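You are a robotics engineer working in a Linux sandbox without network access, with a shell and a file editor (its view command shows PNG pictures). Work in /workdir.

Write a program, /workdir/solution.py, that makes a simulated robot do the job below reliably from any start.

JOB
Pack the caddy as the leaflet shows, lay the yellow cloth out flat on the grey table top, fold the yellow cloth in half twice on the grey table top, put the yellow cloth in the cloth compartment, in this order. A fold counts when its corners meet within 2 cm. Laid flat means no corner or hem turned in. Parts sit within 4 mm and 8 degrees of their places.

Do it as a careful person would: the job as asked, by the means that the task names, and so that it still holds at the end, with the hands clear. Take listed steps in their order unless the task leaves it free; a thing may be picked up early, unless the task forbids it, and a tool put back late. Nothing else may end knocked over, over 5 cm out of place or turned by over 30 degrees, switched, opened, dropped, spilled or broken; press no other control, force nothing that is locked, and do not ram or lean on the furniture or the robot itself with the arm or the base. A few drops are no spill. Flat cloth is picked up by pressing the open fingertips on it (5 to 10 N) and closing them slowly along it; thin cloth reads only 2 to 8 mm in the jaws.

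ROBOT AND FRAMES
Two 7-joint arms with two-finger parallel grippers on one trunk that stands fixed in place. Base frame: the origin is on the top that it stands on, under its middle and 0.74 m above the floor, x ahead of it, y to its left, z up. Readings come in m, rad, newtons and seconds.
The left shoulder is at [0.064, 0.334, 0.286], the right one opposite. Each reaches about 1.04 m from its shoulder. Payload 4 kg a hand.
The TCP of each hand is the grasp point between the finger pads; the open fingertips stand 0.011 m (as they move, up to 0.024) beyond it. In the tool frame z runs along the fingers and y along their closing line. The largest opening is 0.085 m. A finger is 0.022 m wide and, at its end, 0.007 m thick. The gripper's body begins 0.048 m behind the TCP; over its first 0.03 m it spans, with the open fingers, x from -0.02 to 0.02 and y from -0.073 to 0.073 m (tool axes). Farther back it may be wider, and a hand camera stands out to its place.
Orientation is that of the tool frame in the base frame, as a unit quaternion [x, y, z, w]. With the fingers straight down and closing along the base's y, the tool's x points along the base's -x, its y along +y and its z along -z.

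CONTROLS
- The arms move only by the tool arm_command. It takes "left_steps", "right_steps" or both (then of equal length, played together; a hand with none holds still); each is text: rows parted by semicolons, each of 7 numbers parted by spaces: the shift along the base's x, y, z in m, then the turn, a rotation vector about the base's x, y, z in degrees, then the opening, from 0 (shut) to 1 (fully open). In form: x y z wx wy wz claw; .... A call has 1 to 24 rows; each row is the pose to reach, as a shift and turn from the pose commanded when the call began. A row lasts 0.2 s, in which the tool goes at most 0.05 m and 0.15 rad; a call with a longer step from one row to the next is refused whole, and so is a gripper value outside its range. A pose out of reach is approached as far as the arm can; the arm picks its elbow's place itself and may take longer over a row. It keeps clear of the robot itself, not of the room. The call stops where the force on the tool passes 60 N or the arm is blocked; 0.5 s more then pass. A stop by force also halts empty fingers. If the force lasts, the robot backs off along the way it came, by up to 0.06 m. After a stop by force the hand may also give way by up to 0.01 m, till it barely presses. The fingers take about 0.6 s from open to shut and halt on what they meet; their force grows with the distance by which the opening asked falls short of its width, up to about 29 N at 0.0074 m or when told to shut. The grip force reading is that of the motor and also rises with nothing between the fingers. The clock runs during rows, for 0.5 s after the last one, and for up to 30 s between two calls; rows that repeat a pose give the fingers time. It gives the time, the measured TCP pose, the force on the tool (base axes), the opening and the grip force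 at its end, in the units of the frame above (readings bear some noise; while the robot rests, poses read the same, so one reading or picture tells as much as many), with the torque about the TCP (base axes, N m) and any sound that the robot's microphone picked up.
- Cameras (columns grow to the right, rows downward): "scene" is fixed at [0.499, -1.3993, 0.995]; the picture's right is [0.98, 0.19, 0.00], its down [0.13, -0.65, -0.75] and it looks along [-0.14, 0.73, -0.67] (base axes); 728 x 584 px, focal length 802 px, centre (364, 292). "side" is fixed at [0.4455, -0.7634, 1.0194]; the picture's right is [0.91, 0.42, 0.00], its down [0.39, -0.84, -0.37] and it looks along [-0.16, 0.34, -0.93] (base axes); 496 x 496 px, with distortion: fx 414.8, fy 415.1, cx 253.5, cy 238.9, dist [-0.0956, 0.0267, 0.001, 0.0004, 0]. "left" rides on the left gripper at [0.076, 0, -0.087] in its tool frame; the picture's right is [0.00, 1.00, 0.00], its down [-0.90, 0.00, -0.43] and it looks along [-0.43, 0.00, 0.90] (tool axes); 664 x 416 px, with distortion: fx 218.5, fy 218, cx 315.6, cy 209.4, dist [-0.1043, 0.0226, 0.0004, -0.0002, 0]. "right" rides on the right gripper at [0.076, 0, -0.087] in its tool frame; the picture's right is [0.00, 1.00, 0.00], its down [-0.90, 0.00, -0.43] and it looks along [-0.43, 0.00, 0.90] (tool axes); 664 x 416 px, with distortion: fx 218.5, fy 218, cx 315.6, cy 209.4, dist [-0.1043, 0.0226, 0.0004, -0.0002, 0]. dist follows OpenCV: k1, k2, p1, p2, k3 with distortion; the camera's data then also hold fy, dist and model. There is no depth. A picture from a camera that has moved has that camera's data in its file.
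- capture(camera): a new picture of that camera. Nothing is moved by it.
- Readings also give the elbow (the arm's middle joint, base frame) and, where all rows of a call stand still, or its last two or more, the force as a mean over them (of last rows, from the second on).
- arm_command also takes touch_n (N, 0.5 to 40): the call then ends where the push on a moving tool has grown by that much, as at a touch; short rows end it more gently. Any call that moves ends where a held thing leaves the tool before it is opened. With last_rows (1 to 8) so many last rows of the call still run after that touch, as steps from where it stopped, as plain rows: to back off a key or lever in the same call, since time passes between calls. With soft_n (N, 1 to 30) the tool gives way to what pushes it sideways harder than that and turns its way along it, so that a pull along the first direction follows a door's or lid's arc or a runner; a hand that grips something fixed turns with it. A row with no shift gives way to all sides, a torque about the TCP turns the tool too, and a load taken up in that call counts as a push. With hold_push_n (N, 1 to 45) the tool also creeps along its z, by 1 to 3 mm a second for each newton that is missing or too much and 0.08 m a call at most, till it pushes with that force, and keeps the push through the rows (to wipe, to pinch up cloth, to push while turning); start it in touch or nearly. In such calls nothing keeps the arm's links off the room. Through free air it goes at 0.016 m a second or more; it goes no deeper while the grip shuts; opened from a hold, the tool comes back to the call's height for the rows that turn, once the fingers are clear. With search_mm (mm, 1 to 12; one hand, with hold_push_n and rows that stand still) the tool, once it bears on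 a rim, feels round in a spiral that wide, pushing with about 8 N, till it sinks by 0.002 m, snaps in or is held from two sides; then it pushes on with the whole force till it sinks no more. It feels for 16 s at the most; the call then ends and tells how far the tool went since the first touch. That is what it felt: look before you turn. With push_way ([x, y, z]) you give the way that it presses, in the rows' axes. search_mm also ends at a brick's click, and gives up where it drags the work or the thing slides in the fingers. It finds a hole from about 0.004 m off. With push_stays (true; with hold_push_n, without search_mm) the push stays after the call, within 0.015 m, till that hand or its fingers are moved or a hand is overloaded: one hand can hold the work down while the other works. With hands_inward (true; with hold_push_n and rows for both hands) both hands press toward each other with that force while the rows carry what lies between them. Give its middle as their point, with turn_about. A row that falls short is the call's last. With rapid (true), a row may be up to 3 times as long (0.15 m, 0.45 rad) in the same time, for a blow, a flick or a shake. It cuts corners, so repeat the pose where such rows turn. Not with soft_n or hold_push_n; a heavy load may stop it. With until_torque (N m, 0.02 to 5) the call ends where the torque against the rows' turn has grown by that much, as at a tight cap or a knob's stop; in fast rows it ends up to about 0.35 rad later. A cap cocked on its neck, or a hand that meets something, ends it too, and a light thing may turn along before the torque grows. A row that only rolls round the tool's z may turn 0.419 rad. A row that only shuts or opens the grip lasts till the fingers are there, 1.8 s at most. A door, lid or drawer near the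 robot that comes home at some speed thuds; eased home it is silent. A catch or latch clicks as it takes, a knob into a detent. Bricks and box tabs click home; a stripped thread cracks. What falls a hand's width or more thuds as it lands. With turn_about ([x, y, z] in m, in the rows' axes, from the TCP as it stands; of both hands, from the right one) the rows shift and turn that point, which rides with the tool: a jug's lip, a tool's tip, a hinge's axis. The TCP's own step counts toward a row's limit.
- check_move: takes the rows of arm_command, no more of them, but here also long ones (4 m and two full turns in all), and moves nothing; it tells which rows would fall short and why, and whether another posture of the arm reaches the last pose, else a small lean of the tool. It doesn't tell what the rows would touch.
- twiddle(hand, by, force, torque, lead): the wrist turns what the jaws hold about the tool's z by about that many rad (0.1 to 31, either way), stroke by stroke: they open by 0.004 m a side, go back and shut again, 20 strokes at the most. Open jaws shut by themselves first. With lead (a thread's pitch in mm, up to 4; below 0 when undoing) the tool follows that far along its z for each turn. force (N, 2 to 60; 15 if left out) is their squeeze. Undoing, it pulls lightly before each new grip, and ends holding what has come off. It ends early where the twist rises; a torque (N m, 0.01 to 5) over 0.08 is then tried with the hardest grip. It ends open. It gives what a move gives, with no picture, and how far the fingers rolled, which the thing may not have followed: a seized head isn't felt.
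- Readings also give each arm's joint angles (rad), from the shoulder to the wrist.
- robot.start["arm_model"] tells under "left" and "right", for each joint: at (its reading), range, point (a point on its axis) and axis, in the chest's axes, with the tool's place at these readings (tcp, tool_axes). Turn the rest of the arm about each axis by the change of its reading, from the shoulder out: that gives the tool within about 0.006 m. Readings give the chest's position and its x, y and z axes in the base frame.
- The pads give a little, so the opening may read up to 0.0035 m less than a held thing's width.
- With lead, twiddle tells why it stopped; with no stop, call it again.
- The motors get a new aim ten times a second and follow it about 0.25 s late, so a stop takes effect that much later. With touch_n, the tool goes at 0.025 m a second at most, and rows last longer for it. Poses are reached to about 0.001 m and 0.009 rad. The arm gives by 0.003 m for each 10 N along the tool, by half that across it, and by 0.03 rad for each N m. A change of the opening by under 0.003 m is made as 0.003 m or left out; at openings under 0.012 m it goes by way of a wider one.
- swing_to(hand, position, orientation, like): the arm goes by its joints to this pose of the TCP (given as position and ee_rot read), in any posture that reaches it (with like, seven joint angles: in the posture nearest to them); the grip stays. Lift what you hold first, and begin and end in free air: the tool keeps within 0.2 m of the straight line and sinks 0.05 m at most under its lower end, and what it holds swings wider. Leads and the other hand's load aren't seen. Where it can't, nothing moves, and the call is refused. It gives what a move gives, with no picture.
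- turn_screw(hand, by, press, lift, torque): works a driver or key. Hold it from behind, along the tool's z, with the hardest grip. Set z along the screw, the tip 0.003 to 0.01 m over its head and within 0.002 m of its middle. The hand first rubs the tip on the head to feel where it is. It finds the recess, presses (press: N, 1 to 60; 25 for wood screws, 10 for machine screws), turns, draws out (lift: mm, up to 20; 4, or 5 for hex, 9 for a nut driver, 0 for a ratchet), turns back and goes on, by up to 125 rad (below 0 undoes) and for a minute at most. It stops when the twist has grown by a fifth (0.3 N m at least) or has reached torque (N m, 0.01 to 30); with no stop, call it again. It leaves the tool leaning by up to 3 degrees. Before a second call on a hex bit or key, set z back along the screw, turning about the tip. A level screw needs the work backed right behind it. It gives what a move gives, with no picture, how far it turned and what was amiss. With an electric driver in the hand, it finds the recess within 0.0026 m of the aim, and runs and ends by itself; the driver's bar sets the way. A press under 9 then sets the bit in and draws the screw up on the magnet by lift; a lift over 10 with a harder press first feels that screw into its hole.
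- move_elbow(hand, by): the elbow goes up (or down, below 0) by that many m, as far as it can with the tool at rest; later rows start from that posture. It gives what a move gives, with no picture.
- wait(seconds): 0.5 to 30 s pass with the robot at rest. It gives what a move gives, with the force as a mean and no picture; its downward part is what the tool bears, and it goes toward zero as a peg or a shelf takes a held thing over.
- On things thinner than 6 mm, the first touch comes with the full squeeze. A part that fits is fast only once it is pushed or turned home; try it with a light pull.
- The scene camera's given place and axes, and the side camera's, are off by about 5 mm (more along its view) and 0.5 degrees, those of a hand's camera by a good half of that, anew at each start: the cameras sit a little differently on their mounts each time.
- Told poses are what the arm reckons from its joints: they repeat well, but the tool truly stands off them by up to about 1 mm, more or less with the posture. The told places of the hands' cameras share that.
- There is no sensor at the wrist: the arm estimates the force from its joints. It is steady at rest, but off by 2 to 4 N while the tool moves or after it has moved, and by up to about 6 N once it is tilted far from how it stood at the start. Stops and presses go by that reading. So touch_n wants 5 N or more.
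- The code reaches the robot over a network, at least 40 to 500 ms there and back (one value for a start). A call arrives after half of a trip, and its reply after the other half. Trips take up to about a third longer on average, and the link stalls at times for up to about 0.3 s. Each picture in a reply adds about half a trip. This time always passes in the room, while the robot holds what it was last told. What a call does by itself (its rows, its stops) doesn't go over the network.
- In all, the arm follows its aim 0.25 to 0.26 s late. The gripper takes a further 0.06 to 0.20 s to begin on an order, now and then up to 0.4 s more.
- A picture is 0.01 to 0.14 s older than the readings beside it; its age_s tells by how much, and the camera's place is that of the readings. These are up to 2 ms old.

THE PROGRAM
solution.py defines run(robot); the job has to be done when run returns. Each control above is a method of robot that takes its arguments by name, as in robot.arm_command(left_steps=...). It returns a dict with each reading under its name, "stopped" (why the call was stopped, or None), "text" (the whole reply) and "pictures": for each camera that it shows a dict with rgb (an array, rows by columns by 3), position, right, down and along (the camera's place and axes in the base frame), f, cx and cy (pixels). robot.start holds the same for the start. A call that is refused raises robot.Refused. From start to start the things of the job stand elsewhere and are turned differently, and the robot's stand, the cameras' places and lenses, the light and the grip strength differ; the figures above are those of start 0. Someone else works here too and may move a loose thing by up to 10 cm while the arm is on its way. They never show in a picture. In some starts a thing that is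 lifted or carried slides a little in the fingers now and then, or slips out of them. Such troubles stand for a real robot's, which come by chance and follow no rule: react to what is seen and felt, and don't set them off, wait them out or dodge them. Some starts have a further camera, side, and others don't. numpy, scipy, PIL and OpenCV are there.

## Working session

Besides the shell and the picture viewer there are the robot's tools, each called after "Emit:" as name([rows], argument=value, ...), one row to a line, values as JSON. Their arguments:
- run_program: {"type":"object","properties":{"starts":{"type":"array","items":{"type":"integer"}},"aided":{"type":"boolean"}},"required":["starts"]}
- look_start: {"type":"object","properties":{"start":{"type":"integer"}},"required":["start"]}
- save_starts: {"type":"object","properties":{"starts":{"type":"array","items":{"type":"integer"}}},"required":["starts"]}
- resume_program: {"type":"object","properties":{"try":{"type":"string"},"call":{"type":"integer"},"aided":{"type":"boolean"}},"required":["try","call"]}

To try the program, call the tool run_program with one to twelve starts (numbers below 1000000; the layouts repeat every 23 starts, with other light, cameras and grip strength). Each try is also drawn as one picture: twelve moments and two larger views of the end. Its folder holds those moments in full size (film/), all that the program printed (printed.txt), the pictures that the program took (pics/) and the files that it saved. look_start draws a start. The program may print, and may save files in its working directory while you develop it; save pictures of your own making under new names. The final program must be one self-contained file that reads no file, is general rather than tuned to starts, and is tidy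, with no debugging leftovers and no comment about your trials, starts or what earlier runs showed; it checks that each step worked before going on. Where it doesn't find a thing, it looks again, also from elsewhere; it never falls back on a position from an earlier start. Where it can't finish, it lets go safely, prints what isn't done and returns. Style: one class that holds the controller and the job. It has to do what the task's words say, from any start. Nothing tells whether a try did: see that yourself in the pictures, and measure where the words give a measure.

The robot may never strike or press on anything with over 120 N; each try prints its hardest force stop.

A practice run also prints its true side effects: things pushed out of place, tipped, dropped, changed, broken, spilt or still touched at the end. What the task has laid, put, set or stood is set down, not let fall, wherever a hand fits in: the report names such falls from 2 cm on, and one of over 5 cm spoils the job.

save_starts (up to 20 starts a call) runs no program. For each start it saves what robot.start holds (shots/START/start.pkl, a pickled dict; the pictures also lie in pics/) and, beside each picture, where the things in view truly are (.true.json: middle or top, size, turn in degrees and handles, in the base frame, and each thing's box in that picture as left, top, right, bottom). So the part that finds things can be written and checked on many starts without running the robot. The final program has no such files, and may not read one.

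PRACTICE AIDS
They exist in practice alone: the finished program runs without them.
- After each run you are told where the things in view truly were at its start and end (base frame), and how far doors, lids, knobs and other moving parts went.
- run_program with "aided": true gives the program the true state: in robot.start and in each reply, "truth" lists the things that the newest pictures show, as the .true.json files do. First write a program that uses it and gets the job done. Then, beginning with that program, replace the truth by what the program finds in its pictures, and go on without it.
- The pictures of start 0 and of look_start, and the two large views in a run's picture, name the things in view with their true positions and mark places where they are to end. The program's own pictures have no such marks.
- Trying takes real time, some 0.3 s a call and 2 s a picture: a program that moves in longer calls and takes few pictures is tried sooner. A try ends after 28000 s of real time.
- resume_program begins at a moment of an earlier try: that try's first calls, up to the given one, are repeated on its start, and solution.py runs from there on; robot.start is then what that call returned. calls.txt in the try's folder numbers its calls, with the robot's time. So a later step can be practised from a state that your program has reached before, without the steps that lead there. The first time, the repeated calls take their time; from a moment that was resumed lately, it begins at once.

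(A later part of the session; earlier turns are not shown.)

```bash
cd /workdir; cat src/g_cloth.py
```

```text
    # ---- Seeing the cloth ----

    def see_cloth(self, height=0.34):
        """The cloth's outline on the table, anticlockwise, as points 2 mm apart, and a view of it."""
        self.rise(HANDS, HOVER)
        self.travel({"left": self.home("left")})
        spots = [np.median(self.cloth, 0), BENCH, *(BENCH + 0.25 * circle(5))]
        aims = []
        while spots:
            spot = spots.pop(0)
            span = np.arange(-0.4, 0.4, 0.001)
            grid = level(np.dstack(np.meshgrid(span, span)) + spot, 0.002)
            yellow = seen = 0
            for view in self.views_round(spot, height):
                yellow = yellow + self.sample(view, self.evidence(view, "yellow"), grid)
                seen = seen + self.sample(view, view["free"], grid)
                mask = cv2.morphologyEx((yellow > 0).astype(np.uint8), cv2.MORPH_OPEN, np.ones((3, 3), np.uint8))
                contour = max(cv2.findContours(mask, cv2.RETR_EXTERNAL, cv2.CHAIN_APPROX_NONE)[0],
                              key=len, default=np.zeros((1, 1, 2), int))[:, 0]
                if len(contour) < 250:
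                    break
                outline = grid[contour[:, 1], contour[:, 0], :2]
                if ndimage.minimum_filter(seen, 13)[contour[:, 1], contour[:, 0]].min() > 0.9:
                    self.cloth = evenly(ndimage.gaussian_filter1d(outline, 1.5, axis=0, mode="wrap"), 0.002)
                    return self.cloth, view
                if np.linalg.norm(outline.mean(0) - [spot, *aims], axis=1).min() > 0.1:
                    aims.append(outline.mean(0))
                    spots[:0] = aims[-1], (aims[-1] + spot) / 2, spot
                    break
        raise Unfinished("the cloth was not found")

    # ---- Handling cloth ----

    def come_down(self, poses, force, staying=()):
        """Take hands to poses on the cloth and press the fingertips on it. An idle hand goes home unless it is to stay."""
        free = [hand for hand in HANDS if hand in poses or hand not in staying]
        self.rise(free, HOVER)
        idle = {hand: self.home(hand) for hand in free if hand not in poses}
        if not ((not idle or self.travel(idle))
                and self.travel({hand: raised(pose, HOVER - pose[2]) for hand, pose in poses.items()})):
            return False
        self.move({hand: [raised(pose, 0.015), raised(pose, 0.004)] for hand, pose in poses.items()}, 0.03)
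        return self.play({hand: [self.pose(hand)] * 2 for hand in poses}, hold_push_n=force)

    def pinch(self, poses, slides, staying=()):
        """Press open fingertips on the cloth and shut them slowly while the hands slide as given."""
        if not self.come_down(poses, PINCH_PUSH, staying):
            return False
        count = int((min(pose[6] for pose in poses.values()) - 0.008) / 0.0036)
        paths = {}
        for hand, pose in poses.items():
            openings = np.r_[np.linspace(pose[6], 0.008, count + 1)[1:], 0, 0]
            paths[hand] = np.tile(self.pose(hand), (len(openings), 1))
            paths[hand][:, :2] += np.outer(1 - openings / pose[6], slides[hand])
            paths[hand][:, 2] += tip_reach(openings) - tip_reach(pose[6])
            paths[hand][:, 6] = openings
        self.play(paths, hold_push_n=PINCH_PUSH)
        self.play({hand: [raised(self.pose(hand), 0.004)] * 2 for hand in poses})
        return self.grips_hold(poses)

    def let_go(self, hands, opening=0.03, slides=None):
        """Open and rise. With slides the fingertips press as they open, which smooths the pleats out."""
        shares = np.r_[0, np.linspace(0, 1, 1 + int(opening / 0.0065))] if slides else np.array([0.5, 1, 1])
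        paths = {}
        for hand in hands:
            paths[hand] = np.tile(self.pose(hand), (len(shares), 1))
            paths[hand][:, 6] = shares * opening
            if slides:
                paths[hand][:, :2] += np.outer(shares, slides[hand])
                paths[hand][:, 2] += tip_reach(shares * opening) - tip_reach(0)
        self.play(paths, **({"hold_push_n": 5} if slides else {}))
        self.rise(hands, HOVER)

    def tracks(self, hand, tips, yaws, opening, steady=False, upright=0, leans=(0, 0)):
        """Ways to take the fingertips along a line, pitched about the closing axis: poses, margin and cost.

        A steady hand keeps one pitch all the way. Any other changes it as little as it can, and begins
        the more upright the higher that weight is.
        """
        pitches = np.linspace(-0.6, 0.6, 13 if steady else 9)
        poses = np.zeros((len(tips), len(pitches), 7))
        poses[..., 3] = yaws[:, None]
        poses[..., 4:6] = heading(yaws).T[:, None] * pitches[:, None]
        poses[..., 4:6] += np.reshape(leans, (-1, 1, 2))
        poses[:np.size(opening), :, 6] = np.reshape(opening, (-1, 1))
        turn = attitude(poses.reshape(-1, 7)).as_matrix().reshape(*poses.shape[:2], 3, 3)
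        poses[..., :3] = tips[:, None] - turn[..., 2] * tip_reach(poses[..., 6:])
        poses[..., 2] += np.abs(np.sin(pitches)) * FINGER_WIDTH / 2
        if steady:      # it is the fingertips' lowest corner that is to follow the line
            poses[..., :2] -= heading(yaws).T[:, None] * np.clip(0.04 * pitches, -0.008, 0.008)[:, None]
        poses = self.unwound(hand, poses)
        slack = self.slack(hand, from_above(poses).reshape(-1, 7)).reshape(-1, len(pitches))
        slack[[1, -2]] = np.minimum(slack[[1, -2]], slack[[0, -1]] + 0.002)
        slack = slack[1:-1]
        if steady:
            return list(zip(poses.transpose(1, 0, 2), slack.min(0), 0.02 * np.abs(pitches) + 0.08 * pitches ** 2))
        cost = 20 * np.maximum(0.02 - slack, 0) + 0.05 * np.abs(pitches)
        change = 0.15 * np.abs(pitches[:, None] - pitches) + np.maximum(
            np.abs(pitches[:, None] - pitches) - 0.2, 0)
        total, came_from = cost[0] + upright * np.abs(pitches), []
        for row in cost[1:]:
            came_from.append((total + change).argmin(1))
            total = (total + change).min(1) + row
        chosen = [total.argmin()]
        for links in came_from[::-1]:
            chosen.insert(0, links[chosen[0]])
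        picked = np.arange(len(tips)), chosen
        return [(poses[picked], slack[picked].min(),
                 0.02 * total.min() / len(tips) + 0.025 * upright * abs(pitches[chosen[0]]))]

    def plan_hands(self, tips, yaws, openings, flips=(0, np.pi), **manner):
        """The best poses for hands whose fingertips are to follow lines, with their worth and their margin.

        Each hand may be turned by one of the flips; a hand without a line waits at its home.
        """
        def worth(choice, margin):
            room = min(margin, 0.02, 0.004 + margin / 3 if manner.get("steady") else 1)
            return room + 2 * min(margin, 0) - sum(option[2] for option in choice)

        options = [[option for flip in flips
                    for option in self.tracks(hand, tips[hand], yaws[hand] + flip, openings[hand], **manner)]
                   for hand in tips]
        choices = [(choice, min(option[1] for option in choice)) for choice in itertools.product(*options)]
        best = -np.inf, -np.inf, None
        for choice, margin in sorted(choices, key=lambda item: -worth(*item)):
            if worth(choice, margin) <= best[0] or best[2] and margin < -0.003:
                break
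            paths = {hand: option[0] for hand, option in zip(tips, choice)}
            margin = min(margin, self.apart(*(from_above(paths[hand]) if hand in paths else self.home(hand)
                                              for hand in HANDS)).min())
            best = max(best, (worth(choice, margin), margin, paths), key=lambda plan: plan[0])
        return best

    def lay_lines(self, grips, centre, hang, place, turned, forward, drag, lifted, ending):
        """Fingertip lines and yaws that lift cloth by grips and draw it down on the table.

        The grips' middle ends at the place, moving in the direction forward, after they have been
        turned about it. The cloth hangs that far below them, and its hem is swept along the table by the drag.
        """
        held = {hand: grip.point + grip.slide for hand, grip in grips.items()}
        middle = np.mean(list(held.values()), 0)
        top, run_up = max(hang + 0.09, lifted), hang + 0.035 + drag
        halfway = place - forward * run_up / 2
        keys = [] if lifted else [(middle, 0, 0.05), ((middle + centre) / 2, 0, top * 0.55), (centre, 0, top)]
        keys += [(centre + (halfway - centre) * share, turned * share, top)
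                 for share in np.linspace(0, 1, 2 + int(abs(turned) / 0.2))[1:]]
        keys += [(place - forward * back, turned, height) for back, height in (
            (run_up, top), (run_up, hang + 0.03), (hang + 0.015, hang - 0.035), *ending)]
        tips, yaws = {}, {}
        for hand, point in held.items():
            tips[hand] = np.array([[*grips[hand].point, lifted]] + [
                [*placed(np.r_[spot, turn], 0.99 * (point - middle)), height] for spot, turn, height in keys])
            yaws[hand] = angle_of(across(grips[hand].closing)) + np.array([0] + [key[1] for key in keys])
        return tips, yaws

    def plan_lay(self, grips, centre, forward, shape, hang, drags, lifted=0.0, ending=LAID_OUT):
        """Choose hands and a free place on the table for lifting the cloth by grips and laying it down.

        The cloth is lifted over its centre and comes to lie behind the grips; forward is their way
        before they are turned. The shape lists points of the laid cloth, sideways and back from the grips,
        with the room each needs. If the cloth is lifted already, the grips are the left and the right hand's.
        """
        depth = shape[:, 1].max()
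        shifts = np.array(list(itertools.product(np.arange(-0.06, 0.08, 0.01), np.arange(-0.1, 0.09, 0.02))))
        candidates = []
        for angle, drag in itertools.product(np.radians(np.arange(0, 360, 15)), drags):
            ahead = heading(angle)
            turned = (angle - angle_of(forward) + np.pi) % (2 * np.pi) - np.pi
            if lifted and abs(turned) > 0.8:
                continue
            places = BENCH + shifts + ahead * depth / 2
            swept = np.r_[shape, shape[shape[:, 1] == depth] * (1, 1, 0) + (0, drag, 0)]
            outline = places[:, None] + swept[:, :1] * across(ahead) - swept[:, 1:2] * ahead
            room = np.min([self.distance(level(outline, height)) - need
                           for height, need in ((0.0, 0.005), (0.09, swept[:, 2]))], (0, 2))
            to_leaflet = (self.leaflet[:2] - places) @ np.c_[across(ahead), ahead] + (0, (depth + drag) / 2)
            snag = from_box(np.abs(to_leaflet) - (shape[:, 0].max(), (depth + drag) / 2))
            worth = (np.minimum(room, 0) + 0.3 * np.clip(room, 0, 0.02) + 1.5 * np.minimum(snag - 0.02, 0)
                     - 0.06 * np.linalg.norm(shifts, axis=1)
                     - 0.002 * abs(turned) - 0.015 * ahead[len(grips) - 1] ** 2 + 0.25 * drag)
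            candidates += [(worth[k], places[k], ahead, turned, drag) for k in np.argsort(-worth)[:9:4]]
        best = {"worth": -np.inf, "margin": -np.inf}
        for worth, place, ahead, turned, drag in sorted(candidates, key=lambda item: -item[0])[:60]:
            if worth + 0.017 < best["worth"]:
                break
            for hands in [HANDS] if lifted else itertools.permutations(HANDS, len(grips)):
                shared = dict(zip(hands, grips))
                tips, yaws = self.lay_lines(shared, centre, hang, place, turned, ahead, drag, lifted, ending)
                if len(hands) == 2 and min(tips["left"][:, 1] - tips["right"][:, 1]) < -0.06:
                    continue
                score, margin, paths = self.plan_hands(
                    tips, yaws, {hand: grip.opening for hand, grip in shared.items()},
                    (0,) if lifted else (0, np.pi))
                if worth + score > best["worth"]:
                    best = {"worth": worth + score, "paths": paths, "grips": shared, "margin": margin,
                            "place": place, "forward": ahead, "turned": turned, "ending": ending}
        if best["margin"] < -0.003:
            return None
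        hovering = {hand: raised(path[0], HOVER - path[0][2]) for hand, path in best["paths"].items()}
        return best if lifted or self.route({hand: self.home(hand) for hand in HANDS}, hovering) else None

    def follow(self, plan, part, step):
        """Follow some of a plan's poses, also past where the cloth leaves a hand. Tells whether the way was free."""
        paths = {hand: path[part] for hand, path in plan["paths"].items()}
        if not self.move(paths, step) and not self.obstructed():
            self.move({hand: path[-1] for hand, path in paths.items()}, step)
        return not self.obstructed()

    def grips_hold(self, hands):
        return all(self.width(hand) > 0.0006 for hand in hands)

    def lift(self, plan):
        """Pinch the cloth as a plan has it and raise it. Lets go and tells so if that fails."""
        if (self.pinch({hand: path[0] for hand, path in plan["paths"].items()},
                       {hand: grip.slide for hand, grip in plan["grips"].items()})
                and self.follow(plan, slice(1, -6), 0.03)):
            return True
        self.let_go(list(plan["paths"]), 0.04)
        return False

    def lay(self, plan):
        """Draw lifted cloth down on a plan's place and let go. Tells whether the grips held."""
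        held = (self.follow(plan, slice(-6, -5), 0.03) and self.follow(plan, slice(-5, None), 0.022)
                and self.grips_hold(plan["paths"]))
        self.cloth = (plan["place"] - plan["forward"] * 0.14)[None]
        slides = {hand: -placed(np.r_[0, 0, plan["turned"]], grip.slide) for hand, grip in plan["grips"].items()}
        self.let_go(list(plan["paths"]), 0.04, slides if held else None)
        return held

    def plan_spread(self, point, way, openings=(0.08, 0.06), height=0):
        """A hand's pose, a way and a final opening for smoothing the cloth from a point in about a direction; or None."""
        for opening, turn in itertools.product(openings, (0, 0.35, -0.35, 0.7, -0.7)):
            ahead, stages = heading(angle_of(way) + turn), np.linspace(0, opening, 7)
            tips = level(point + 0.04 * (way - ahead) + np.outer(stages / 2, ahead), height)
            _, margin, paths = max((self.plan_hands(
                {hand: tips}, {hand: np.full(7, angle_of(across(ahead)))}, {hand: stages}, steady=True)
                for hand in HANDS), key=lambda plan: plan[0])
            if margin > 0.003:
                return {hand: path[0] for hand, path in paths.items()}, ahead, opening
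        return None

    def spread(self, poses, way, opening, lean=0.02):
        """Hold the cloth down with one fingertip of a hand while the other opens along it, smooths it and presses it.

        The more the hand leans back, the higher that finger passes over the cloth before it comes down.
        """
        poses = {hand: leaned(pose, -lean * way) for hand, pose in poses.items()}
        if not self.come_down(poses, 6):
            return
        openings, eased = np.linspace(0, opening, 2 + int(opening / 0.008)), np.array([0.33, 0.66, 1, 1])
        paths = {}
        for hand, pose in poses.items():
            path = np.tile(self.pose(hand), (len(openings), 1))
            path[:, :3] += np.outer(openings / 2, [*way, lean])
            path[:, :3] -= np.outer(tip_reach(openings) - tip_reach(0), attitude(pose).apply(UP))
            path[:, 6] = openings
            paths[hand] = np.r_[path, [raised(leaned(path[-1], share * (lean + 0.02) * way), -0.4 * share * lean * opening)
                                       for share in eased if lean > 0.02] or path[:0]]
        self.play(paths, hold_push_n=6)
        # Cloth may have caught behind a wide open finger; it comes free as the finger moves in.
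        loose = {hand: raised(np.r_[self.pose(hand)[:6], opening - 0.015], 0.016) for hand in poses}
        self.move({hand: [np.r_[pose[:6], opening], pose, pose, raised(pose, HOVER - pose[2])] for hand, pose in loose.items()})
```

```bash
cd /workdir; cat src/h_flat.py
```

```text
    # ---- Laying the cloth flat ----

    def tip_grip(self, corner):
        """A grip across a corner of any shape."""
        inward = heading(angle_of(corner.edges[0]) + corner.angle / 2)
        return Grip(corner.point + 0.022 * inward, across(inward), 0.04, np.zeros(2))

    def corner_grip(self, corner, other):
        """A grip on a corner that, where it can, pleats the edge toward another corner and turns nothing in."""
        which = np.argmax(corner.edges @ (other.point - corner.point))
        edge = corner.edges[which]
        if abs(corner.angle - np.pi / 2) > 0.4 or edge @ unit(other.point - corner.point) < 0.9:
            return self.tip_grip(corner)
        inward = across(edge) * (1 - 2 * which)
        return Grip(corner.point + 0.025 * edge + 0.012 * inward, edge, 0.036, 0.018 * edge)

    def hanging_shape(self, span):
        """The outline that the cloth is laid down in from grips so far apart, with the room each point needs."""
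        if span == 0:
            return np.array([(0, 0, 0.06), (0.07, 0.2, 0.01), (-0.07, 0.2, 0.01), (0.07, 0.3, 0.01),
                             (-0.07, 0.3, 0.01), (0, 0.39, 0.06)])
        if span > 0.31:
            return np.array([(0.2, 0, 0.05), (-0.2, 0, 0.05), (0, 0, 0.01), (0.1, 0.1, 0.01),
                             (-0.1, 0.1, 0.01), (0, 0.2, 0.06)])
        return np.array([(side * CLOTH_SIDE / 4, back * (CLOTH_SIDE - 0.01) / 4, 0.05 if abs(side) == 2 and back % 4 == 0 else 0.01)
                         for side in range(-2, 3) for back in range(5)])

    def plan_airing(self, corners, centre, turn_over=False):
        """A plan to lift the cloth by one corner or two and to lay it down again, or None."""
        if len(corners) == 1:
            grip = self.tip_grip(corners[0])
            outward = across(grip.closing)
            return self.plan_lay([grip], grip.point - 0.1 * outward, outward, self.hanging_shape(0), 0.34, [0])
        grips = [self.corner_grip(*pair) for pair in (corners, corners[::-1])]
        line = grips[1].point - grips[0].point
        side = across(unit(line))
        aside = (centre - grips[0].point) @ side
        shape = self.hanging_shape(np.linalg.norm(line))
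        ways = [(centre, np.sign(aside) * (side if turn_over else -side))]
        if abs(aside) < 0.04:
            ways = [(centre - aside * side, way) for way in (side, -side)]
        plans = [self.plan_lay(grips, *way, shape, shape[:, 1].max() - 0.05, DRAGS,
                               ending=DOUBLED_BACK if turn_over else LAID_OUT) for way in ways]
        return max(filter(None, plans), key=lambda plan: plan["worth"], default=None)

    def stretch(self, plan):
        """Draw the hands apart till the cloth between them is taut, and plan anew how to lay it down."""
        poses = {hand: self.pose(hand) for hand in HANDS}
        line = (tip_of(poses["left"]) - tip_of(poses["right"]))[:2]
        ways = {hand: np.r_[sign * unit(line), np.zeros(5)] for hand, sign in zip(HANDS, (1, -1))}
        steps = np.arange(0.002, max(0.38 - np.linalg.norm(line), 0.006) / 2, 0.002)
        paths = {hand: poses[hand] + np.outer(steps, ways[hand]) for hand in HANDS}
        count = max(np.r_[np.minimum(*(self.slack(hand, paths[hand]) for hand in HANDS)) > 0, False].argmin(), 1)
        self.play({hand: path[:count] for hand, path in paths.items()}, touch_n=6)
        self.move({hand: self.pose(hand) - 0.004 * ways[hand] for hand in HANDS})
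        tips = np.array([tip_of(self.pose(hand)) for hand in HANDS])
        slides = [placed(np.r_[0, 0, plan["turned"]], plan["grips"][hand].slide) for hand in HANDS]
        grips = [Grip(tip[:2] - slide, -across(heading(self.pose(hand)[3])), 0.0, slide)
                 for hand, tip, slide in zip(HANDS, tips, slides)]
        forward = across(unit(line)) * np.sign(across(line) @ plan["forward"])
        shape = self.hanging_shape(np.linalg.norm(tips[0] - tips[1]))
        return self.plan_lay(grips, tips[:, :2].mean(0), forward, shape, shape[:, 1].max() - 0.05, DRAGS,
                             tips[:, 2].mean(), plan["ending"]) or plan

    def air(self, plan):
        """Lift the cloth, stretch it if both hands hold it, and lay it down. Gives the direction in which it was drawn."""
        if not self.lift(plan):
            return plan["forward"]
        if len(plan["paths"]) == 2 and self.grips_hold(HANDS):
            taut = self.stretch(plan)
            if taut is not plan and not self.follow(taut, slice(1, -6), 0.03):
                self.let_go(HANDS, 0.04)
                return plan["forward"]
            plan = taut
        self.released = np.array([tip_of(path[-1])[:2] for path in plan["paths"].values()])
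        self.lay(plan)
        return plan["forward"]

    def rate_corner(self, view, outline, corner):
        """The log of the chance that a corner of the outline is one of the cloth's own, lying alone.

        Such a corner is smooth, stands out from the heap and casts no shadow on the table.
        """
        span = np.arange(-0.06, 0.0601, 0.001)
        offsets = np.dstack(np.meshgrid(span, span))
        reach = np.linalg.norm(offsets, axis=2)
        light = np.log(self.sample(view, view["rgb"][..., :2].sum(2, np.float32), level(corner.point + offsets, 0.002)) + 5)
        cloth = cv2.fillPoly(np.zeros(reach.shape, np.uint8), [np.int32(1000 * (outline - corner.point) + 60.5)], 1)
        inside, outside = ndimage.distance_transform_edt(cloth) > 3.5, ndimage.distance_transform_edt(1 - cloth)
        rim, table = (outside > 3) & (outside < 7) & (reach < 0.03), (outside > 18) & (outside < 28) & (reach < 0.05)
        shadow = np.median(light[table]) - np.median(light[rim])
        smooth = ndimage.gaussian_filter(light * inside, 2) / (ndimage.gaussian_filter(inside * 1.0, 2) + 1e-6)
        rough = np.log(np.hypot(*np.gradient(smooth))[inside & (reach < 0.05)].mean() + 0.001) + 4.4
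        odds = (0.6 - 13 * np.clip(shadow, 0, 0.3) - 1.6 * rough + 3 * np.clip(np.pi / 2 - corner.angle, -0.3, 0.3)
                + 12 * (min(np.linalg.norm(corner.point - middle_of(outline)), 0.18) - 0.13) + 10 * (min(*corner.lengths, 0.1) - 0.03))
        return -np.logaddexp(0, -np.nan_to_num(odds, nan=-3)) - 0.1 * rough

    def beside(self, outline, corner, way):
        """A spot on the outline a little way from a corner, as a corner to grip."""
        index = np.linalg.norm(outline - corner.point, axis=1).argmin() + 30 * way
        behind, point, ahead = outline[(index + np.array([-10, 0, 10])) % len(outline)]
        edges = np.array([unit(ahead - point), unit(behind - point)])
        return Corner(point, edges, np.zeros(2), (angle_of(edges[1]) - angle_of(edges[0])) % (2 * np.pi))

    def choices(self, view, outline, stalls):
        """The corners to lift the cloth by, one or two at a time, with the most promising first.

        The more airings in a row have brought no gain, the more other corners than the last are preferred.
        """
        share = area_of(outline) / CLOTH_SIDE ** 2
        stuck = share < 0.86 and stalls % (3 if share < 0.6 else 6) == (2 if share < 0.6 else 5)
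        rated = [(self.rate_corner(view, outline, corner), corner) for corner in corners_of(outline)]
        options = [(rate + (4 if stuck else -1 - (len(self.released) == 1) - 20 * max(share - 0.45, 0)), [corner])
                   for rate, corner in rated]
        for (rate, corner), (other_rate, other) in itertools.combinations(sorted(rated, key=lambda item: -item[0]), 2):
            line = other.point - corner.point
            length = np.linalg.norm(line)
            worth = rate + other_rate
            again = [np.linalg.norm(self.released - end.point, axis=1).min(initial=1) < 0.06 for end in (corner, other)]
            worth -= (0.15 + 0.6 * min(stalls, 2)) * sum(again)
            worth -= (1.5 if share < 0.6 else 0.6) * (all(again) and len(self.released) == 2)
            if length > 0.32:
                options += [(worth - 0.7 - 20 * max(share - 0.5, 0), [corner, self.beside(outline, other, way)]) for way in (1, -1)]
            elif length > 0.12:
                sides = (outline - corner.point) @ across(unit(line))
                bulge = min(sides.max(), -sides.min())
                options.append((worth + 1.5 * np.exp(-((length - CLOTH_SIDE) / 0.035) ** 2 - (bulge / 0.03) ** 2), [corner, other]))
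        options.sort(key=lambda option: self.dice.normal(0, 0.1 + 0.1 * min(stalls, 4)) - option[0])
        return [option[1] for option in options]

    def flaws(self, outline):
        """Where an outline falls short of the flat cloth's, worst first; None if it is far from square."""
        if area_of(outline) < 0.86 * CLOTH_SIDE ** 2 or sides_of(frame_of(outline)).min() < 0.245:
            return None
        square, loop = square_near(frame_of(outline)), outline.astype(np.float32)
        flaws = []
        for corner, after in zip(square, np.roll(square, -1, 0)):
            for spots, way in (([corner], unit(corner - square.mean(0))),
                               (corner + np.outer(np.linspace(0.25, 0.75, 9), after - corner), unit(across(corner - after)))):
                depths = [-cv2.pointPolygonTest(loop, tuple(spot), True) for spot in spots]
                flaws.append(Flaw(max(depths), spots[np.argmax(depths)], way))
        return sorted(flaws, key=lambda flaw: -flaw.depth)

    def smooth_out(self, flaws, tried):
        """Spread the cloth toward the worst flaw that is still worth a try. Tells whether there was one."""
        for flaw in flaws:
            before = [earlier.depth for earlier in tried if earlier.way @ flaw.way > 0.9]
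            spent = before and (len(before) > 2 or flaw.depth < FLAT_WITHIN or flaw.depth > before[-1] - 0.002)
            if flaw.depth < 0.007 or len(tried) > 6 or spent and flaw.depth > 0.013:
                break
            plan = not spent and self.plan_spread(flaw.spot - flaw.way * min(2 * flaw.depth + 0.022, 0.075), flaw.way)
            if plan:
                tried.append(flaw)
                self.spread(*plan)
                return True
        return False

    def pull_taut(self, outline, pulled):
        """Press on the two corners that lie too near each other and draw them apart. Tells whether there were any."""
        frame = frame_of(outline)
        spots = np.array([nearest(outline, corner) + 0.026 * unit(frame.mean(0) - corner) for corner in frame])
        lines = [Flaw(SEEN_SIDE * (np.sqrt(2) if b - a == 2 else 1) - np.linalg.norm(frame[b] - frame[a]),
                      spots[[a, b]], unit(frame[b] - frame[a])) for a, b in itertools.combinations(range(4), 2)]
        for line in sorted(lines, key=lambda line: -line.depth):
            before = [earlier.depth for earlier in pulled if abs(earlier.way @ line.way) > 0.9
                      and np.linalg.norm((earlier.spot - line.spot).mean(0)) < 0.06]
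            if line.depth < 0.007 or len(pulled) > 4 or before and line.depth > before[-1] - 0.004:
                continue
            pull = line.depth / 2 + (0.001 if np.linalg.norm(line.spot[1] - line.spot[0]) > CLOTH_SIDE else 0.004)
            tips = [level(spot + np.outer(np.linspace(0, sign * pull, 5), line.way), 0) for spot, sign in zip(line.spot, (-1, 1))]
            _, margin, paths = max((self.plan_hands(
                dict(zip(hands, tips)), dict.fromkeys(HANDS, np.full(5, angle_of(line.way) + turn)), dict.fromkeys(HANDS, 0),
                steady=True) for hands in (HANDS, HANDS[::-1]) for turn in (0, np.pi / 2)), key=lambda plan: plan[0])
            if margin > 0 and self.come_down({hand: path[0] for hand, path in paths.items()}, 5):
                self.play({hand: path - path[0] + self.pose(hand) for hand, path in paths.items()}, hold_push_n=5)
                pulled.append(line)
                return True
        return False

    def corner_flaws(self, outline):
        """The corners of an outline's frame, each with how far the outline falls short of it."""
        frame = frame_of(outline)
        return [Flaw(np.linalg.norm(nearest(outline, corner) - corner), corner,
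                     unit(unit(corner - frame[index - 1]) + unit(corner - frame[index - 3])))
                for index, corner in enumerate(frame)]

    def plan_airing_by(self, outline, ends, turn_over=False):
        """A plan to air the cloth by two corners of its frame, or None."""
        corners = [Corner(end.spot - end.way * min(end.depth, 0.01), heading(angle_of(-end.way) + np.pi / 4 * np.array([-1, 1])).T,
                          np.zeros(2), np.pi / 2) for end in ends]
        return self.plan_airing(corners, middle_of(outline), turn_over)

    def free_corner(self, outline):
        """If a corner is tucked under, turn its side of the cloth over, wipe the flap open and air the cloth by that side.

        Tells whether there was such a corner.
        """
        ends = self.corner_flaws(outline)
        worst = np.argmax([end.depth for end in ends])
        sides = [[ends[worst - 2], ends[(worst + step) % 4]] for step in (1, -1)]
        plans = (self.plan_airing_by(outline, side, True) for side in sorted(sides, key=lambda side: side[1].depth))
        plan = ends[worst].depth > 0.01 and next(filter(None, plans), None)
        if not plan:
            return False
        forward, tried = self.air(plan), []
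        while True:
            outline, _ = self.see_cloth()
            if not 0.5 < area_of(outline) / CLOTH_SIDE ** 2 < 0.85:
                return True
            ends = sorted(self.corner_flaws(outline), key=lambda end: end.spot @ forward)[:2]
            ends.sort(key=lambda end: -end.depth)
            if not self.smooth_out(ends, tried):
                break
        plan = self.plan_airing_by(outline, ends)
        if plan:
            self.air(plan)
        return True

    def flatten(self):
        """Air and smooth the cloth till it lies flat. Gives its outline."""
        tried, pulled, slid, area, stalls, idle = [], [], False, 0, 0, 0
        for count in range(90):
            outline, view = self.see_cloth()
            flaws = self.flaws(outline)
            if flaws:
                frame = frame_of(outline)
                if flaws[0].depth > 0.007 and self.room_for(frame) < 0.03 and not slid:
                    slid = True
                    self.slide(frame, climb(lambda shift: min(self.room_for(moved(frame, shift)), 0.05) - 0.1 * np.linalg.norm(
                        shift * (1, 1, 0.15)), np.zeros(3), (0.02, 0.02, 0.1), 2)[0])
                    continue
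                whole = max(end.depth for end in self.corner_flaws(outline)) < 0.014
                if whole and self.pull_taut(outline, pulled) or self.smooth_out(flaws, tried):
                    continue
                if flaws[0].depth < FLAT_WITHIN + 0.0002 * max(count - 30, 0):
                    return outline
                if tried and self.free_corner(outline):
                    tried, pulled, slid = [], [], False
                    continue
            stalls = 0 if area_of(outline) > area + 0.04 * CLOTH_SIDE ** 2 else stalls + 1
            tried, pulled, slid, area = [], [], False, area_of(outline)
            plans = (self.plan_airing(corners, middle_of(outline)) for corners in self.choices(view, outline, stalls))
            plan = next(filter(None, plans), None)
            idle = 0 if plan else idle + 1
            if idle == 3:
                break
            if plan:
                self.air(plan)
        raise Unfinished("the cloth could not be laid flat")
```

```bash
cd /workdir; cat src/c_control.py
```

```text
class Unfinished(Exception):
    """A step of the job could not be done."""


class Job:
    """The robot's controller, its sight, and the steps of the job."""

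    def __init__(self, robot):
        self.robot = robot
        self.state = robot.start
        chest = np.array(robot.start["chest position"])
        self.shoulder = {}
        for hand in HANDS:
            points = robot.start["arm_model"][hand]["point"]
            self.shoulder[hand] = chest + [points[0][0], points[0][1], points[1][2]]
        self.opening = {hand: min(robot.start[hand + "_width"], OPEN) for hand in HANDS}
        self.mount = {hand: np.zeros(6) for hand in HANDS}
        self.leaflet = None
        self.caddy = None
        self.parts = {}
        self.packed = []
        self.fallen = {}
        self.held = None
        self.cloth = None
        self.released = np.zeros((0, 2))
        self.loose = []     # for each fold, the direction of the side where its hems lie
        self.dice = np.random.default_rng(0)
        self.grey = {}

    # ---- Poses and clearance ----

    def bearing(self, hand, poses):
        """The direction from the shoulder to the wrist."""
        poses = np.asarray(poses)
        wrist = poses[..., :2] + HAND_LENGTH * poses[..., 4:6] - self.shoulder[hand][:2]
        return np.arctan2(wrist[..., 1], wrist[..., 0])

    def unwound(self, hand, poses):
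        """The same poses with whole turns added, so that the first lies in the wrist's range."""
        poses = np.array(poses, float)
        first = poses.reshape(-1, 7)[0]
        poses[..., 3] -= 2 * np.pi * np.floor((first[3] - self.bearing(hand, first)) / (2 * np.pi))
        return poses

    def pose(self, hand):
        turn = Rotation.from_quat(self.state[hand + "_ee_rot"])
        back = -turn.apply([0, 0, 1])
        lean = unit(back[:2]) * np.arctan2(np.hypot(back[0], back[1]), back[2])
        ahead = (Rotation.from_rotvec([lean[1], -lean[0], 0]) * turn).apply([-1, 0, 0])
        return self.unwound(
            hand, [*self.state[hand + "_position"], angle_of(ahead), *lean, self.opening[hand]])

    def elbows(self, hand, wrists):
        """Where the elbow is at its highest for each place of the wrist."""
        shoulder = self.shoulder[hand]
        span = np.linalg.norm(wrists - shoulder, axis=-1, keepdims=True)
        along = (wrists - shoulder) / span
        outward = UP - along * along[..., 2:]
        outward /= np.linalg.norm(outward, axis=-1, keepdims=True)
        foot = np.minimum((span ** 2 + UPPER_ARM ** 2 - FOREARM ** 2) / (2 * span), UPPER_ARM)
        return shoulder + along * foot + outward * np.sqrt(UPPER_ARM ** 2 - foot ** 2)

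    def links(self, hand, angles):
        """Points on the joints' axes and the TCP, and the axes, at joint angles."""
        model = self.robot.start["arm_model"][hand]
        points, axes = np.array([*model["point"], model["tcp"]]), np.array(model["axis"])
        for joint, angle in enumerate(angles - model["at"]):
            turn = Rotation.from_rotvec(axes[joint] * angle).as_matrix().T
            points[joint:] = points[joint] + (points[joint:] - points[joint]) @ turn
            axes[joint:] = axes[joint:] @ turn
        return points, axes

    def elbow_track(self, hand, poses):
        """Where the elbow will be along poses, as the arm follows them with the least motion of its joints."""
        angles, poses = np.array(self.state[hand + "_joint angles"]), np.r_[[self.pose(hand)], poses]
        turns = attitude(poses[1:]) * attitude(poses[:-1]).inv()
        track = []
        for step in np.c_[np.diff(poses[:, :3], axis=0), turns.as_rotvec()].tolist() + [np.zeros(6)]:
            points, axes = self.links(hand, angles)
            track.append(points[3])
            angles += np.linalg.pinv(np.c_[np.cross(axes, points[7] - points[:7]), axes].T, 0.01) @ step
        return self.state[hand + "_elbow"] + np.array(track[1:]) - track[0]

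    def body(self, hand, poses):
        """Balls that cover the hand and the arm, elbow up: centres for each pose, radii, and the arm's span."""
        local = np.repeat(HAND_BALLS[None, :, :3], len(poses), 0)
        local[..., 1] += poses[:, 6:7] * HAND_BALLS[:, 4]
        centres = poses[:, None, :3] + local @ attitude(poses).as_matrix().transpose(0, 2, 1)
        wrist = wrist_of(poses)
        elbow = self.elbows(hand, wrist)
        forearm = [wrist + (elbow - wrist) * share for share in (0.25, 0.5, 0.75, 1)]
        return (np.concatenate([centres, np.stack(forearm, 1)], 1), np.r_[HAND_BALLS[:, 3], 0.05, 0.05, 0.06, 0.08],
                np.linalg.norm(wrist - self.shoulder[hand], axis=1))

    def distance(self, points, skip=()):
        """How far points are from the robot's columns and from what stands on the table."""
        flat, height = points[..., :2], points[..., 2]

        def upright(gap, top):
            return np.where((gap > 0) & (height > top), np.hypot(gap, height - top),
                            np.maximum(gap, height - top))

        columns = [((0, 0), 0.052, 0.11), ((-0.03, 0), 0.04, 0.6)]
        columns += [(shoulder[:2], 0.05, 0.34) for shoulder in self.shoulder.values()]
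        for name, foot, axis in self.parts_over_caddy((name, *stance) for name, stance in self.parts.items()):
            if name not in skip:
                part = PARTS[name]
                ends = foot + np.outer((0, 0.5, 1), axis) * part.height
                top = ends[:, 2].max() + part.radius * np.hypot(*axis[:2])
                columns += [(end[:2], part.radius, top) for end in ends[:1 if abs(axis[2]) > 0.99 else 3]]
        gaps = [upright(np.linalg.norm(flat - middle, axis=-1) - radius, top)
                for middle, radius, top in columns]
        if self.caddy is not None and "caddy" not in skip:
            local = self.in_caddy(flat)
            gap = np.maximum(from_box(np.abs(local) - CADDY_SIZE[:2] / 2),
                             -from_box(np.abs(local - BAY_MIDDLE) - BAY_SIZE / 2))
            gaps.append(upright(gap, CADDY_SIZE[2]))
        if self.leaflet is not None:
            gaps.append(self.room_distance(points))
        return np.min(gaps, 0)

    def slack(self, hand, poses, skip=()):
        """For each pose the least margin, in m, to obstacles, to the reach and to the wrist's stop."""
        poses = np.atleast_2d(poses)
        centres, radii, span = self.body(hand, poses)
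        clear = (self.distance(centres, skip) - radii).min(1)
        floor = (centres[:, 8:, 2] - radii[8:]).min(1)
        twist = np.pi - np.abs(poses[:, 3] - self.bearing(hand, poses) - np.pi)
        return np.min([clear, floor, span - 0.25, 0.73 - span, (twist - 0.3) * 0.15], 0)

    def apart(self, left, right):
        """The gap between the two arms, pose by pose."""
        a, a_radii, _ = self.body("left", np.atleast_2d(left))
        b, b_radii, _ = self.body("right", np.atleast_2d(right))
        gaps = np.linalg.norm(a[:, :, None] - b[:, None], axis=-1) - a_radii[:, None] - b_radii
        return gaps.min((1, 2))

    def margin(self, paths, skip=(), standing=None):
        """The least margin along the paths of one hand or both; a hand with none stands still."""
        both = {**(standing or {hand: self.pose(hand) for hand in HANDS}), **paths}
        return min(self.apart(both["left"], both["right"]).min(),
                   *(self.slack(hand, path, skip).min() for hand, path in paths.items()))

    # ---- Motion ----

    def between(self, hand, start, goal, shares, swing):
        """Poses on the way to a goal: straight, or swinging round the shoulder."""
        poses = start + np.outer(shares, goal - start)
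        if swing:
            a, b = start[:2] - self.shoulder[hand][:2], goal[:2] - self.shoulder[hand][:2]
            radius = np.interp(shares, (0, 1), (np.linalg.norm(a), np.linalg.norm(b)))
            angle = np.interp(shares, (0, 1), (angle_of(a), angle_of(b)))
            poses[:, :2] = self.shoulder[hand][:2] + (radius * heading(angle)).T
        return poses

    def rows(self, waypoints, step=ROW_SHIFT, swing=False, starts=None):
        """Cut the waypoints of one hand or both into rows that begin at the starts, or at the present poses."""
        at = starts or {hand: self.pose(hand) for hand in waypoints}
        paths = {hand: [] for hand in waypoints}
        for goals in zip(*(np.atleast_2d(points) for points in waypoints.values())):
            goals = dict(zip(waypoints, goals))
            count = 1
            for hand, goal in goals.items():
                poses = self.between(hand, at[hand], goal, np.linspace(0, 1, 9), swing)
                turns = attitude(poses[1:]) * attitude(poses[:-1]).inv()
                count = max(count, 8 * np.linalg.norm(np.diff(poses[:, :3], axis=0), axis=1).max() / step,
                            8 * turns.magnitude().max() / ROW_TURN)
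            shares = np.linspace(0, 1, int(np.ceil(count)) + 1)[1:]
            for hand, goal in goals.items():
                paths[hand].append(self.between(hand, at[hand], goal, shares, swing))
            at = goals
        return {hand: np.concatenate(legs) for hand, legs in paths.items()}

    def play(self, paths, **options):
        """Send rows to the arms. Tells whether they ran to their end."""
        done, count = 0, max(len(path) for path in paths.values())
        while done < count:
            chunk = np.array_split(np.arange(done, count), -((done - count) // ROWS_A_CALL))[0]
            if "left" in paths and "hold_push_n" not in options:
                chunk = chunk[:self.keep_elbow_off_wall(np.asarray(paths["left"])[chunk])]
                if not len(chunk):
                    return False
            done += len(chunk)
            steps = {}
            for hand, path in paths.items():
                poses = np.asarray(path)[chunk]
                turns = attitude(poses) * Rotation.from_quat(self.state[hand + "_ee_rot"]).inv()
                table = np.c_[poses[:, :3] - self.state[hand + "_position"],
                              turns.as_rotvec(degrees=True), np.clip(poses[:, 6] / OPEN, 0, 1)]
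                steps[hand + "_steps"] = "; ".join(
                    " ".join(f"{value:.5f}" for value in row) for row in table)
            try:
                self.state = self.robot.arm_command(**steps, **options)
            except self.robot.Refused:
                return False
            self.opening.update({hand: path[chunk[-1]][6] for hand, path in paths.items()})
            if self.state["stopped"]:
                return False
        return True

    def obstructed(self):
        return any(word in str(self.state.get("stopped")) for word in ("limit", "blocked"))

    def keep_elbow_off_wall(self, poses):
        """Raise the left elbow if it is about to swing near the wall. Tells how many poses it may follow."""
        def clear(gap):
            nearness = np.r_[[self.state["left_elbow"]], self.elbow_track("left", poses)][:, :2] @ heading(WALL[0])
            return np.r_[nearness[1:] < max(WALL[1] - gap, nearness[0] + 0.002), False].argmin()

        if clear(0.09) < min(len(poses), 4):
            self.raise_elbow("left")
        return max(clear(0.09), min(clear(0.062), 2))

    def raise_elbow(self, hand):
        try:
            self.state = self.robot.move_elbow(hand=hand, by=0.2)
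        except self.robot.Refused:
            pass

    def untwist(self, hand):
        """Bring an arm that has wound itself up back to its plain posture. The hand must be high and empty."""
        angles, pose = self.state[hand + "_joint angles"], self.pose(hand)
        if abs(angles[2]) < 0.5 or pose[2] < 0.33:
            return
        sense, bearing = (-1 if hand == "left" else 1), self.bearing(hand, pose)
        like = [sense * bearing, 0.1, 0, angles[3], 0, np.pi - 0.1 - angles[3], sense * (pose[3] - bearing - np.pi)]
        try:
            self.state = self.robot.swing_to(hand=hand, position=list(self.state[hand + "_position"]),
                                             orientation=list(self.state[hand + "_ee_rot"]),
                                             like=[float(angle) for angle in like])
        except self.robot.Refused:
            self.raise_elbow(hand)

    def move(self, waypoints, step=ROW_SHIFT, **options):
        return self.play(self.rows(waypoints, step), **options)

    def rise(self, hands, height):
        """Go straight up till the TCP is at least this high."""
        poses = {hand: self.pose(hand) for hand in hands}
        low = {hand: raised(pose, height - pose[2]) for hand, pose in poses.items()
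               if pose[2] < height - 0.003}
        return not low or self.move(low)

    def home(self, hand):
        """A pose beside the robot that leaves the cloth and the other arm free."""
        away = -0.6 if hand == "left" else -0.15
        place = self.shoulder[hand][:2] + 0.29 * heading(away)
        return self.unwound(hand, [*place, 0.36, away + 2.3, 0, 0, self.opening[hand]])

    def ways(self, starts, goals):
        """Waypoints that may take hands from their starts to their goals: plain ones, then ones drawn by lot."""
        def over(height, middle):
            ends = {hand: [raised(pose, max(height - pose[2], 0)) for pose in (starts[hand], goal)]
                    for hand, goal in goals.items()}
            return {hand: [start, *middle(hand, start, end), end, goals[hand]] for hand, (start, end) in ends.items()}

        def by_lot(hand, start, end):
            shares = np.sort(np.clip(self.dice.uniform(-0.5, 1.5, 2), 0, 1))
            spread = self.dice.random() * np.array([0.15, 0.15, 0, 0, 0.15, 0.15, 0])
            return start + np.outer(shares, end - start) + self.dice.normal(0, spread, (2, 7))

        for height, first in itertools.product((0, 0.2, 0.28, 0.36), (None, *goals) if len(goals) == 2 else [None]):
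            yield over(height, lambda hand, start, end: [end if hand == first else start] if first else []), True
        for count in range(300):
            yield over(self.dice.uniform(0.1, 0.4), by_lot), count % 3 == 0

    def route(self, starts, goals):
        """Rows through free air that take hands from their starts to their goals; None if no way is clear."""
        def margin(poses):
            return self.margin({hand: poses[hand] for hand in goals}, standing=starts)

        if margin(goals) < -0.003:
            return None
        needed = min(0.02, margin(starts), margin(goals)) - 0.003
        best = -np.inf, None
        for count, (waypoints, swing) in enumerate(self.ways(starts, goals)):
            paths = self.rows(waypoints, swing=swing, starts=starts)
            best = max(best, (margin(paths), paths), key=lambda way: way[0])
            if best[0] >= (needed if count < 60 else min(needed, 0.003)):
                break
        return best[1] if best[0] >= min(needed, 0) - 0.003 else None

    def travel(self, goals, detour=True):
        """Take hands through free air to their goals, by way of their homes if need be."""
        goals = {hand: self.unwound(hand, goal) for hand, goal in goals.items()}
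        for _ in range(2):
            paths = self.route({hand: self.pose(hand) for hand in HANDS}, goals)
            if paths is None:
                break
            played = self.play(paths)
            for hand in goals:
                if hand == "left" or self.held is None:
                    self.untwist(hand)
            if played and all(np.linalg.norm(self.pose(hand)[:3] - goal[:3]) < 0.01 for hand, goal in goals.items()):
                return True
            if self.held is not None and not self.holds():
                return False
        return detour and self.go_home() and self.travel(goals, False)

    def go_home(self):
        return any(all(self.travel({hand: self.home(hand) for hand in hands}, False) for hands in order)
                   for order in ([HANDS], [["right"], ["left"]], [["left"], ["right"]]))

    def width(self, hand):
        return self.state[hand + "_width"]
```

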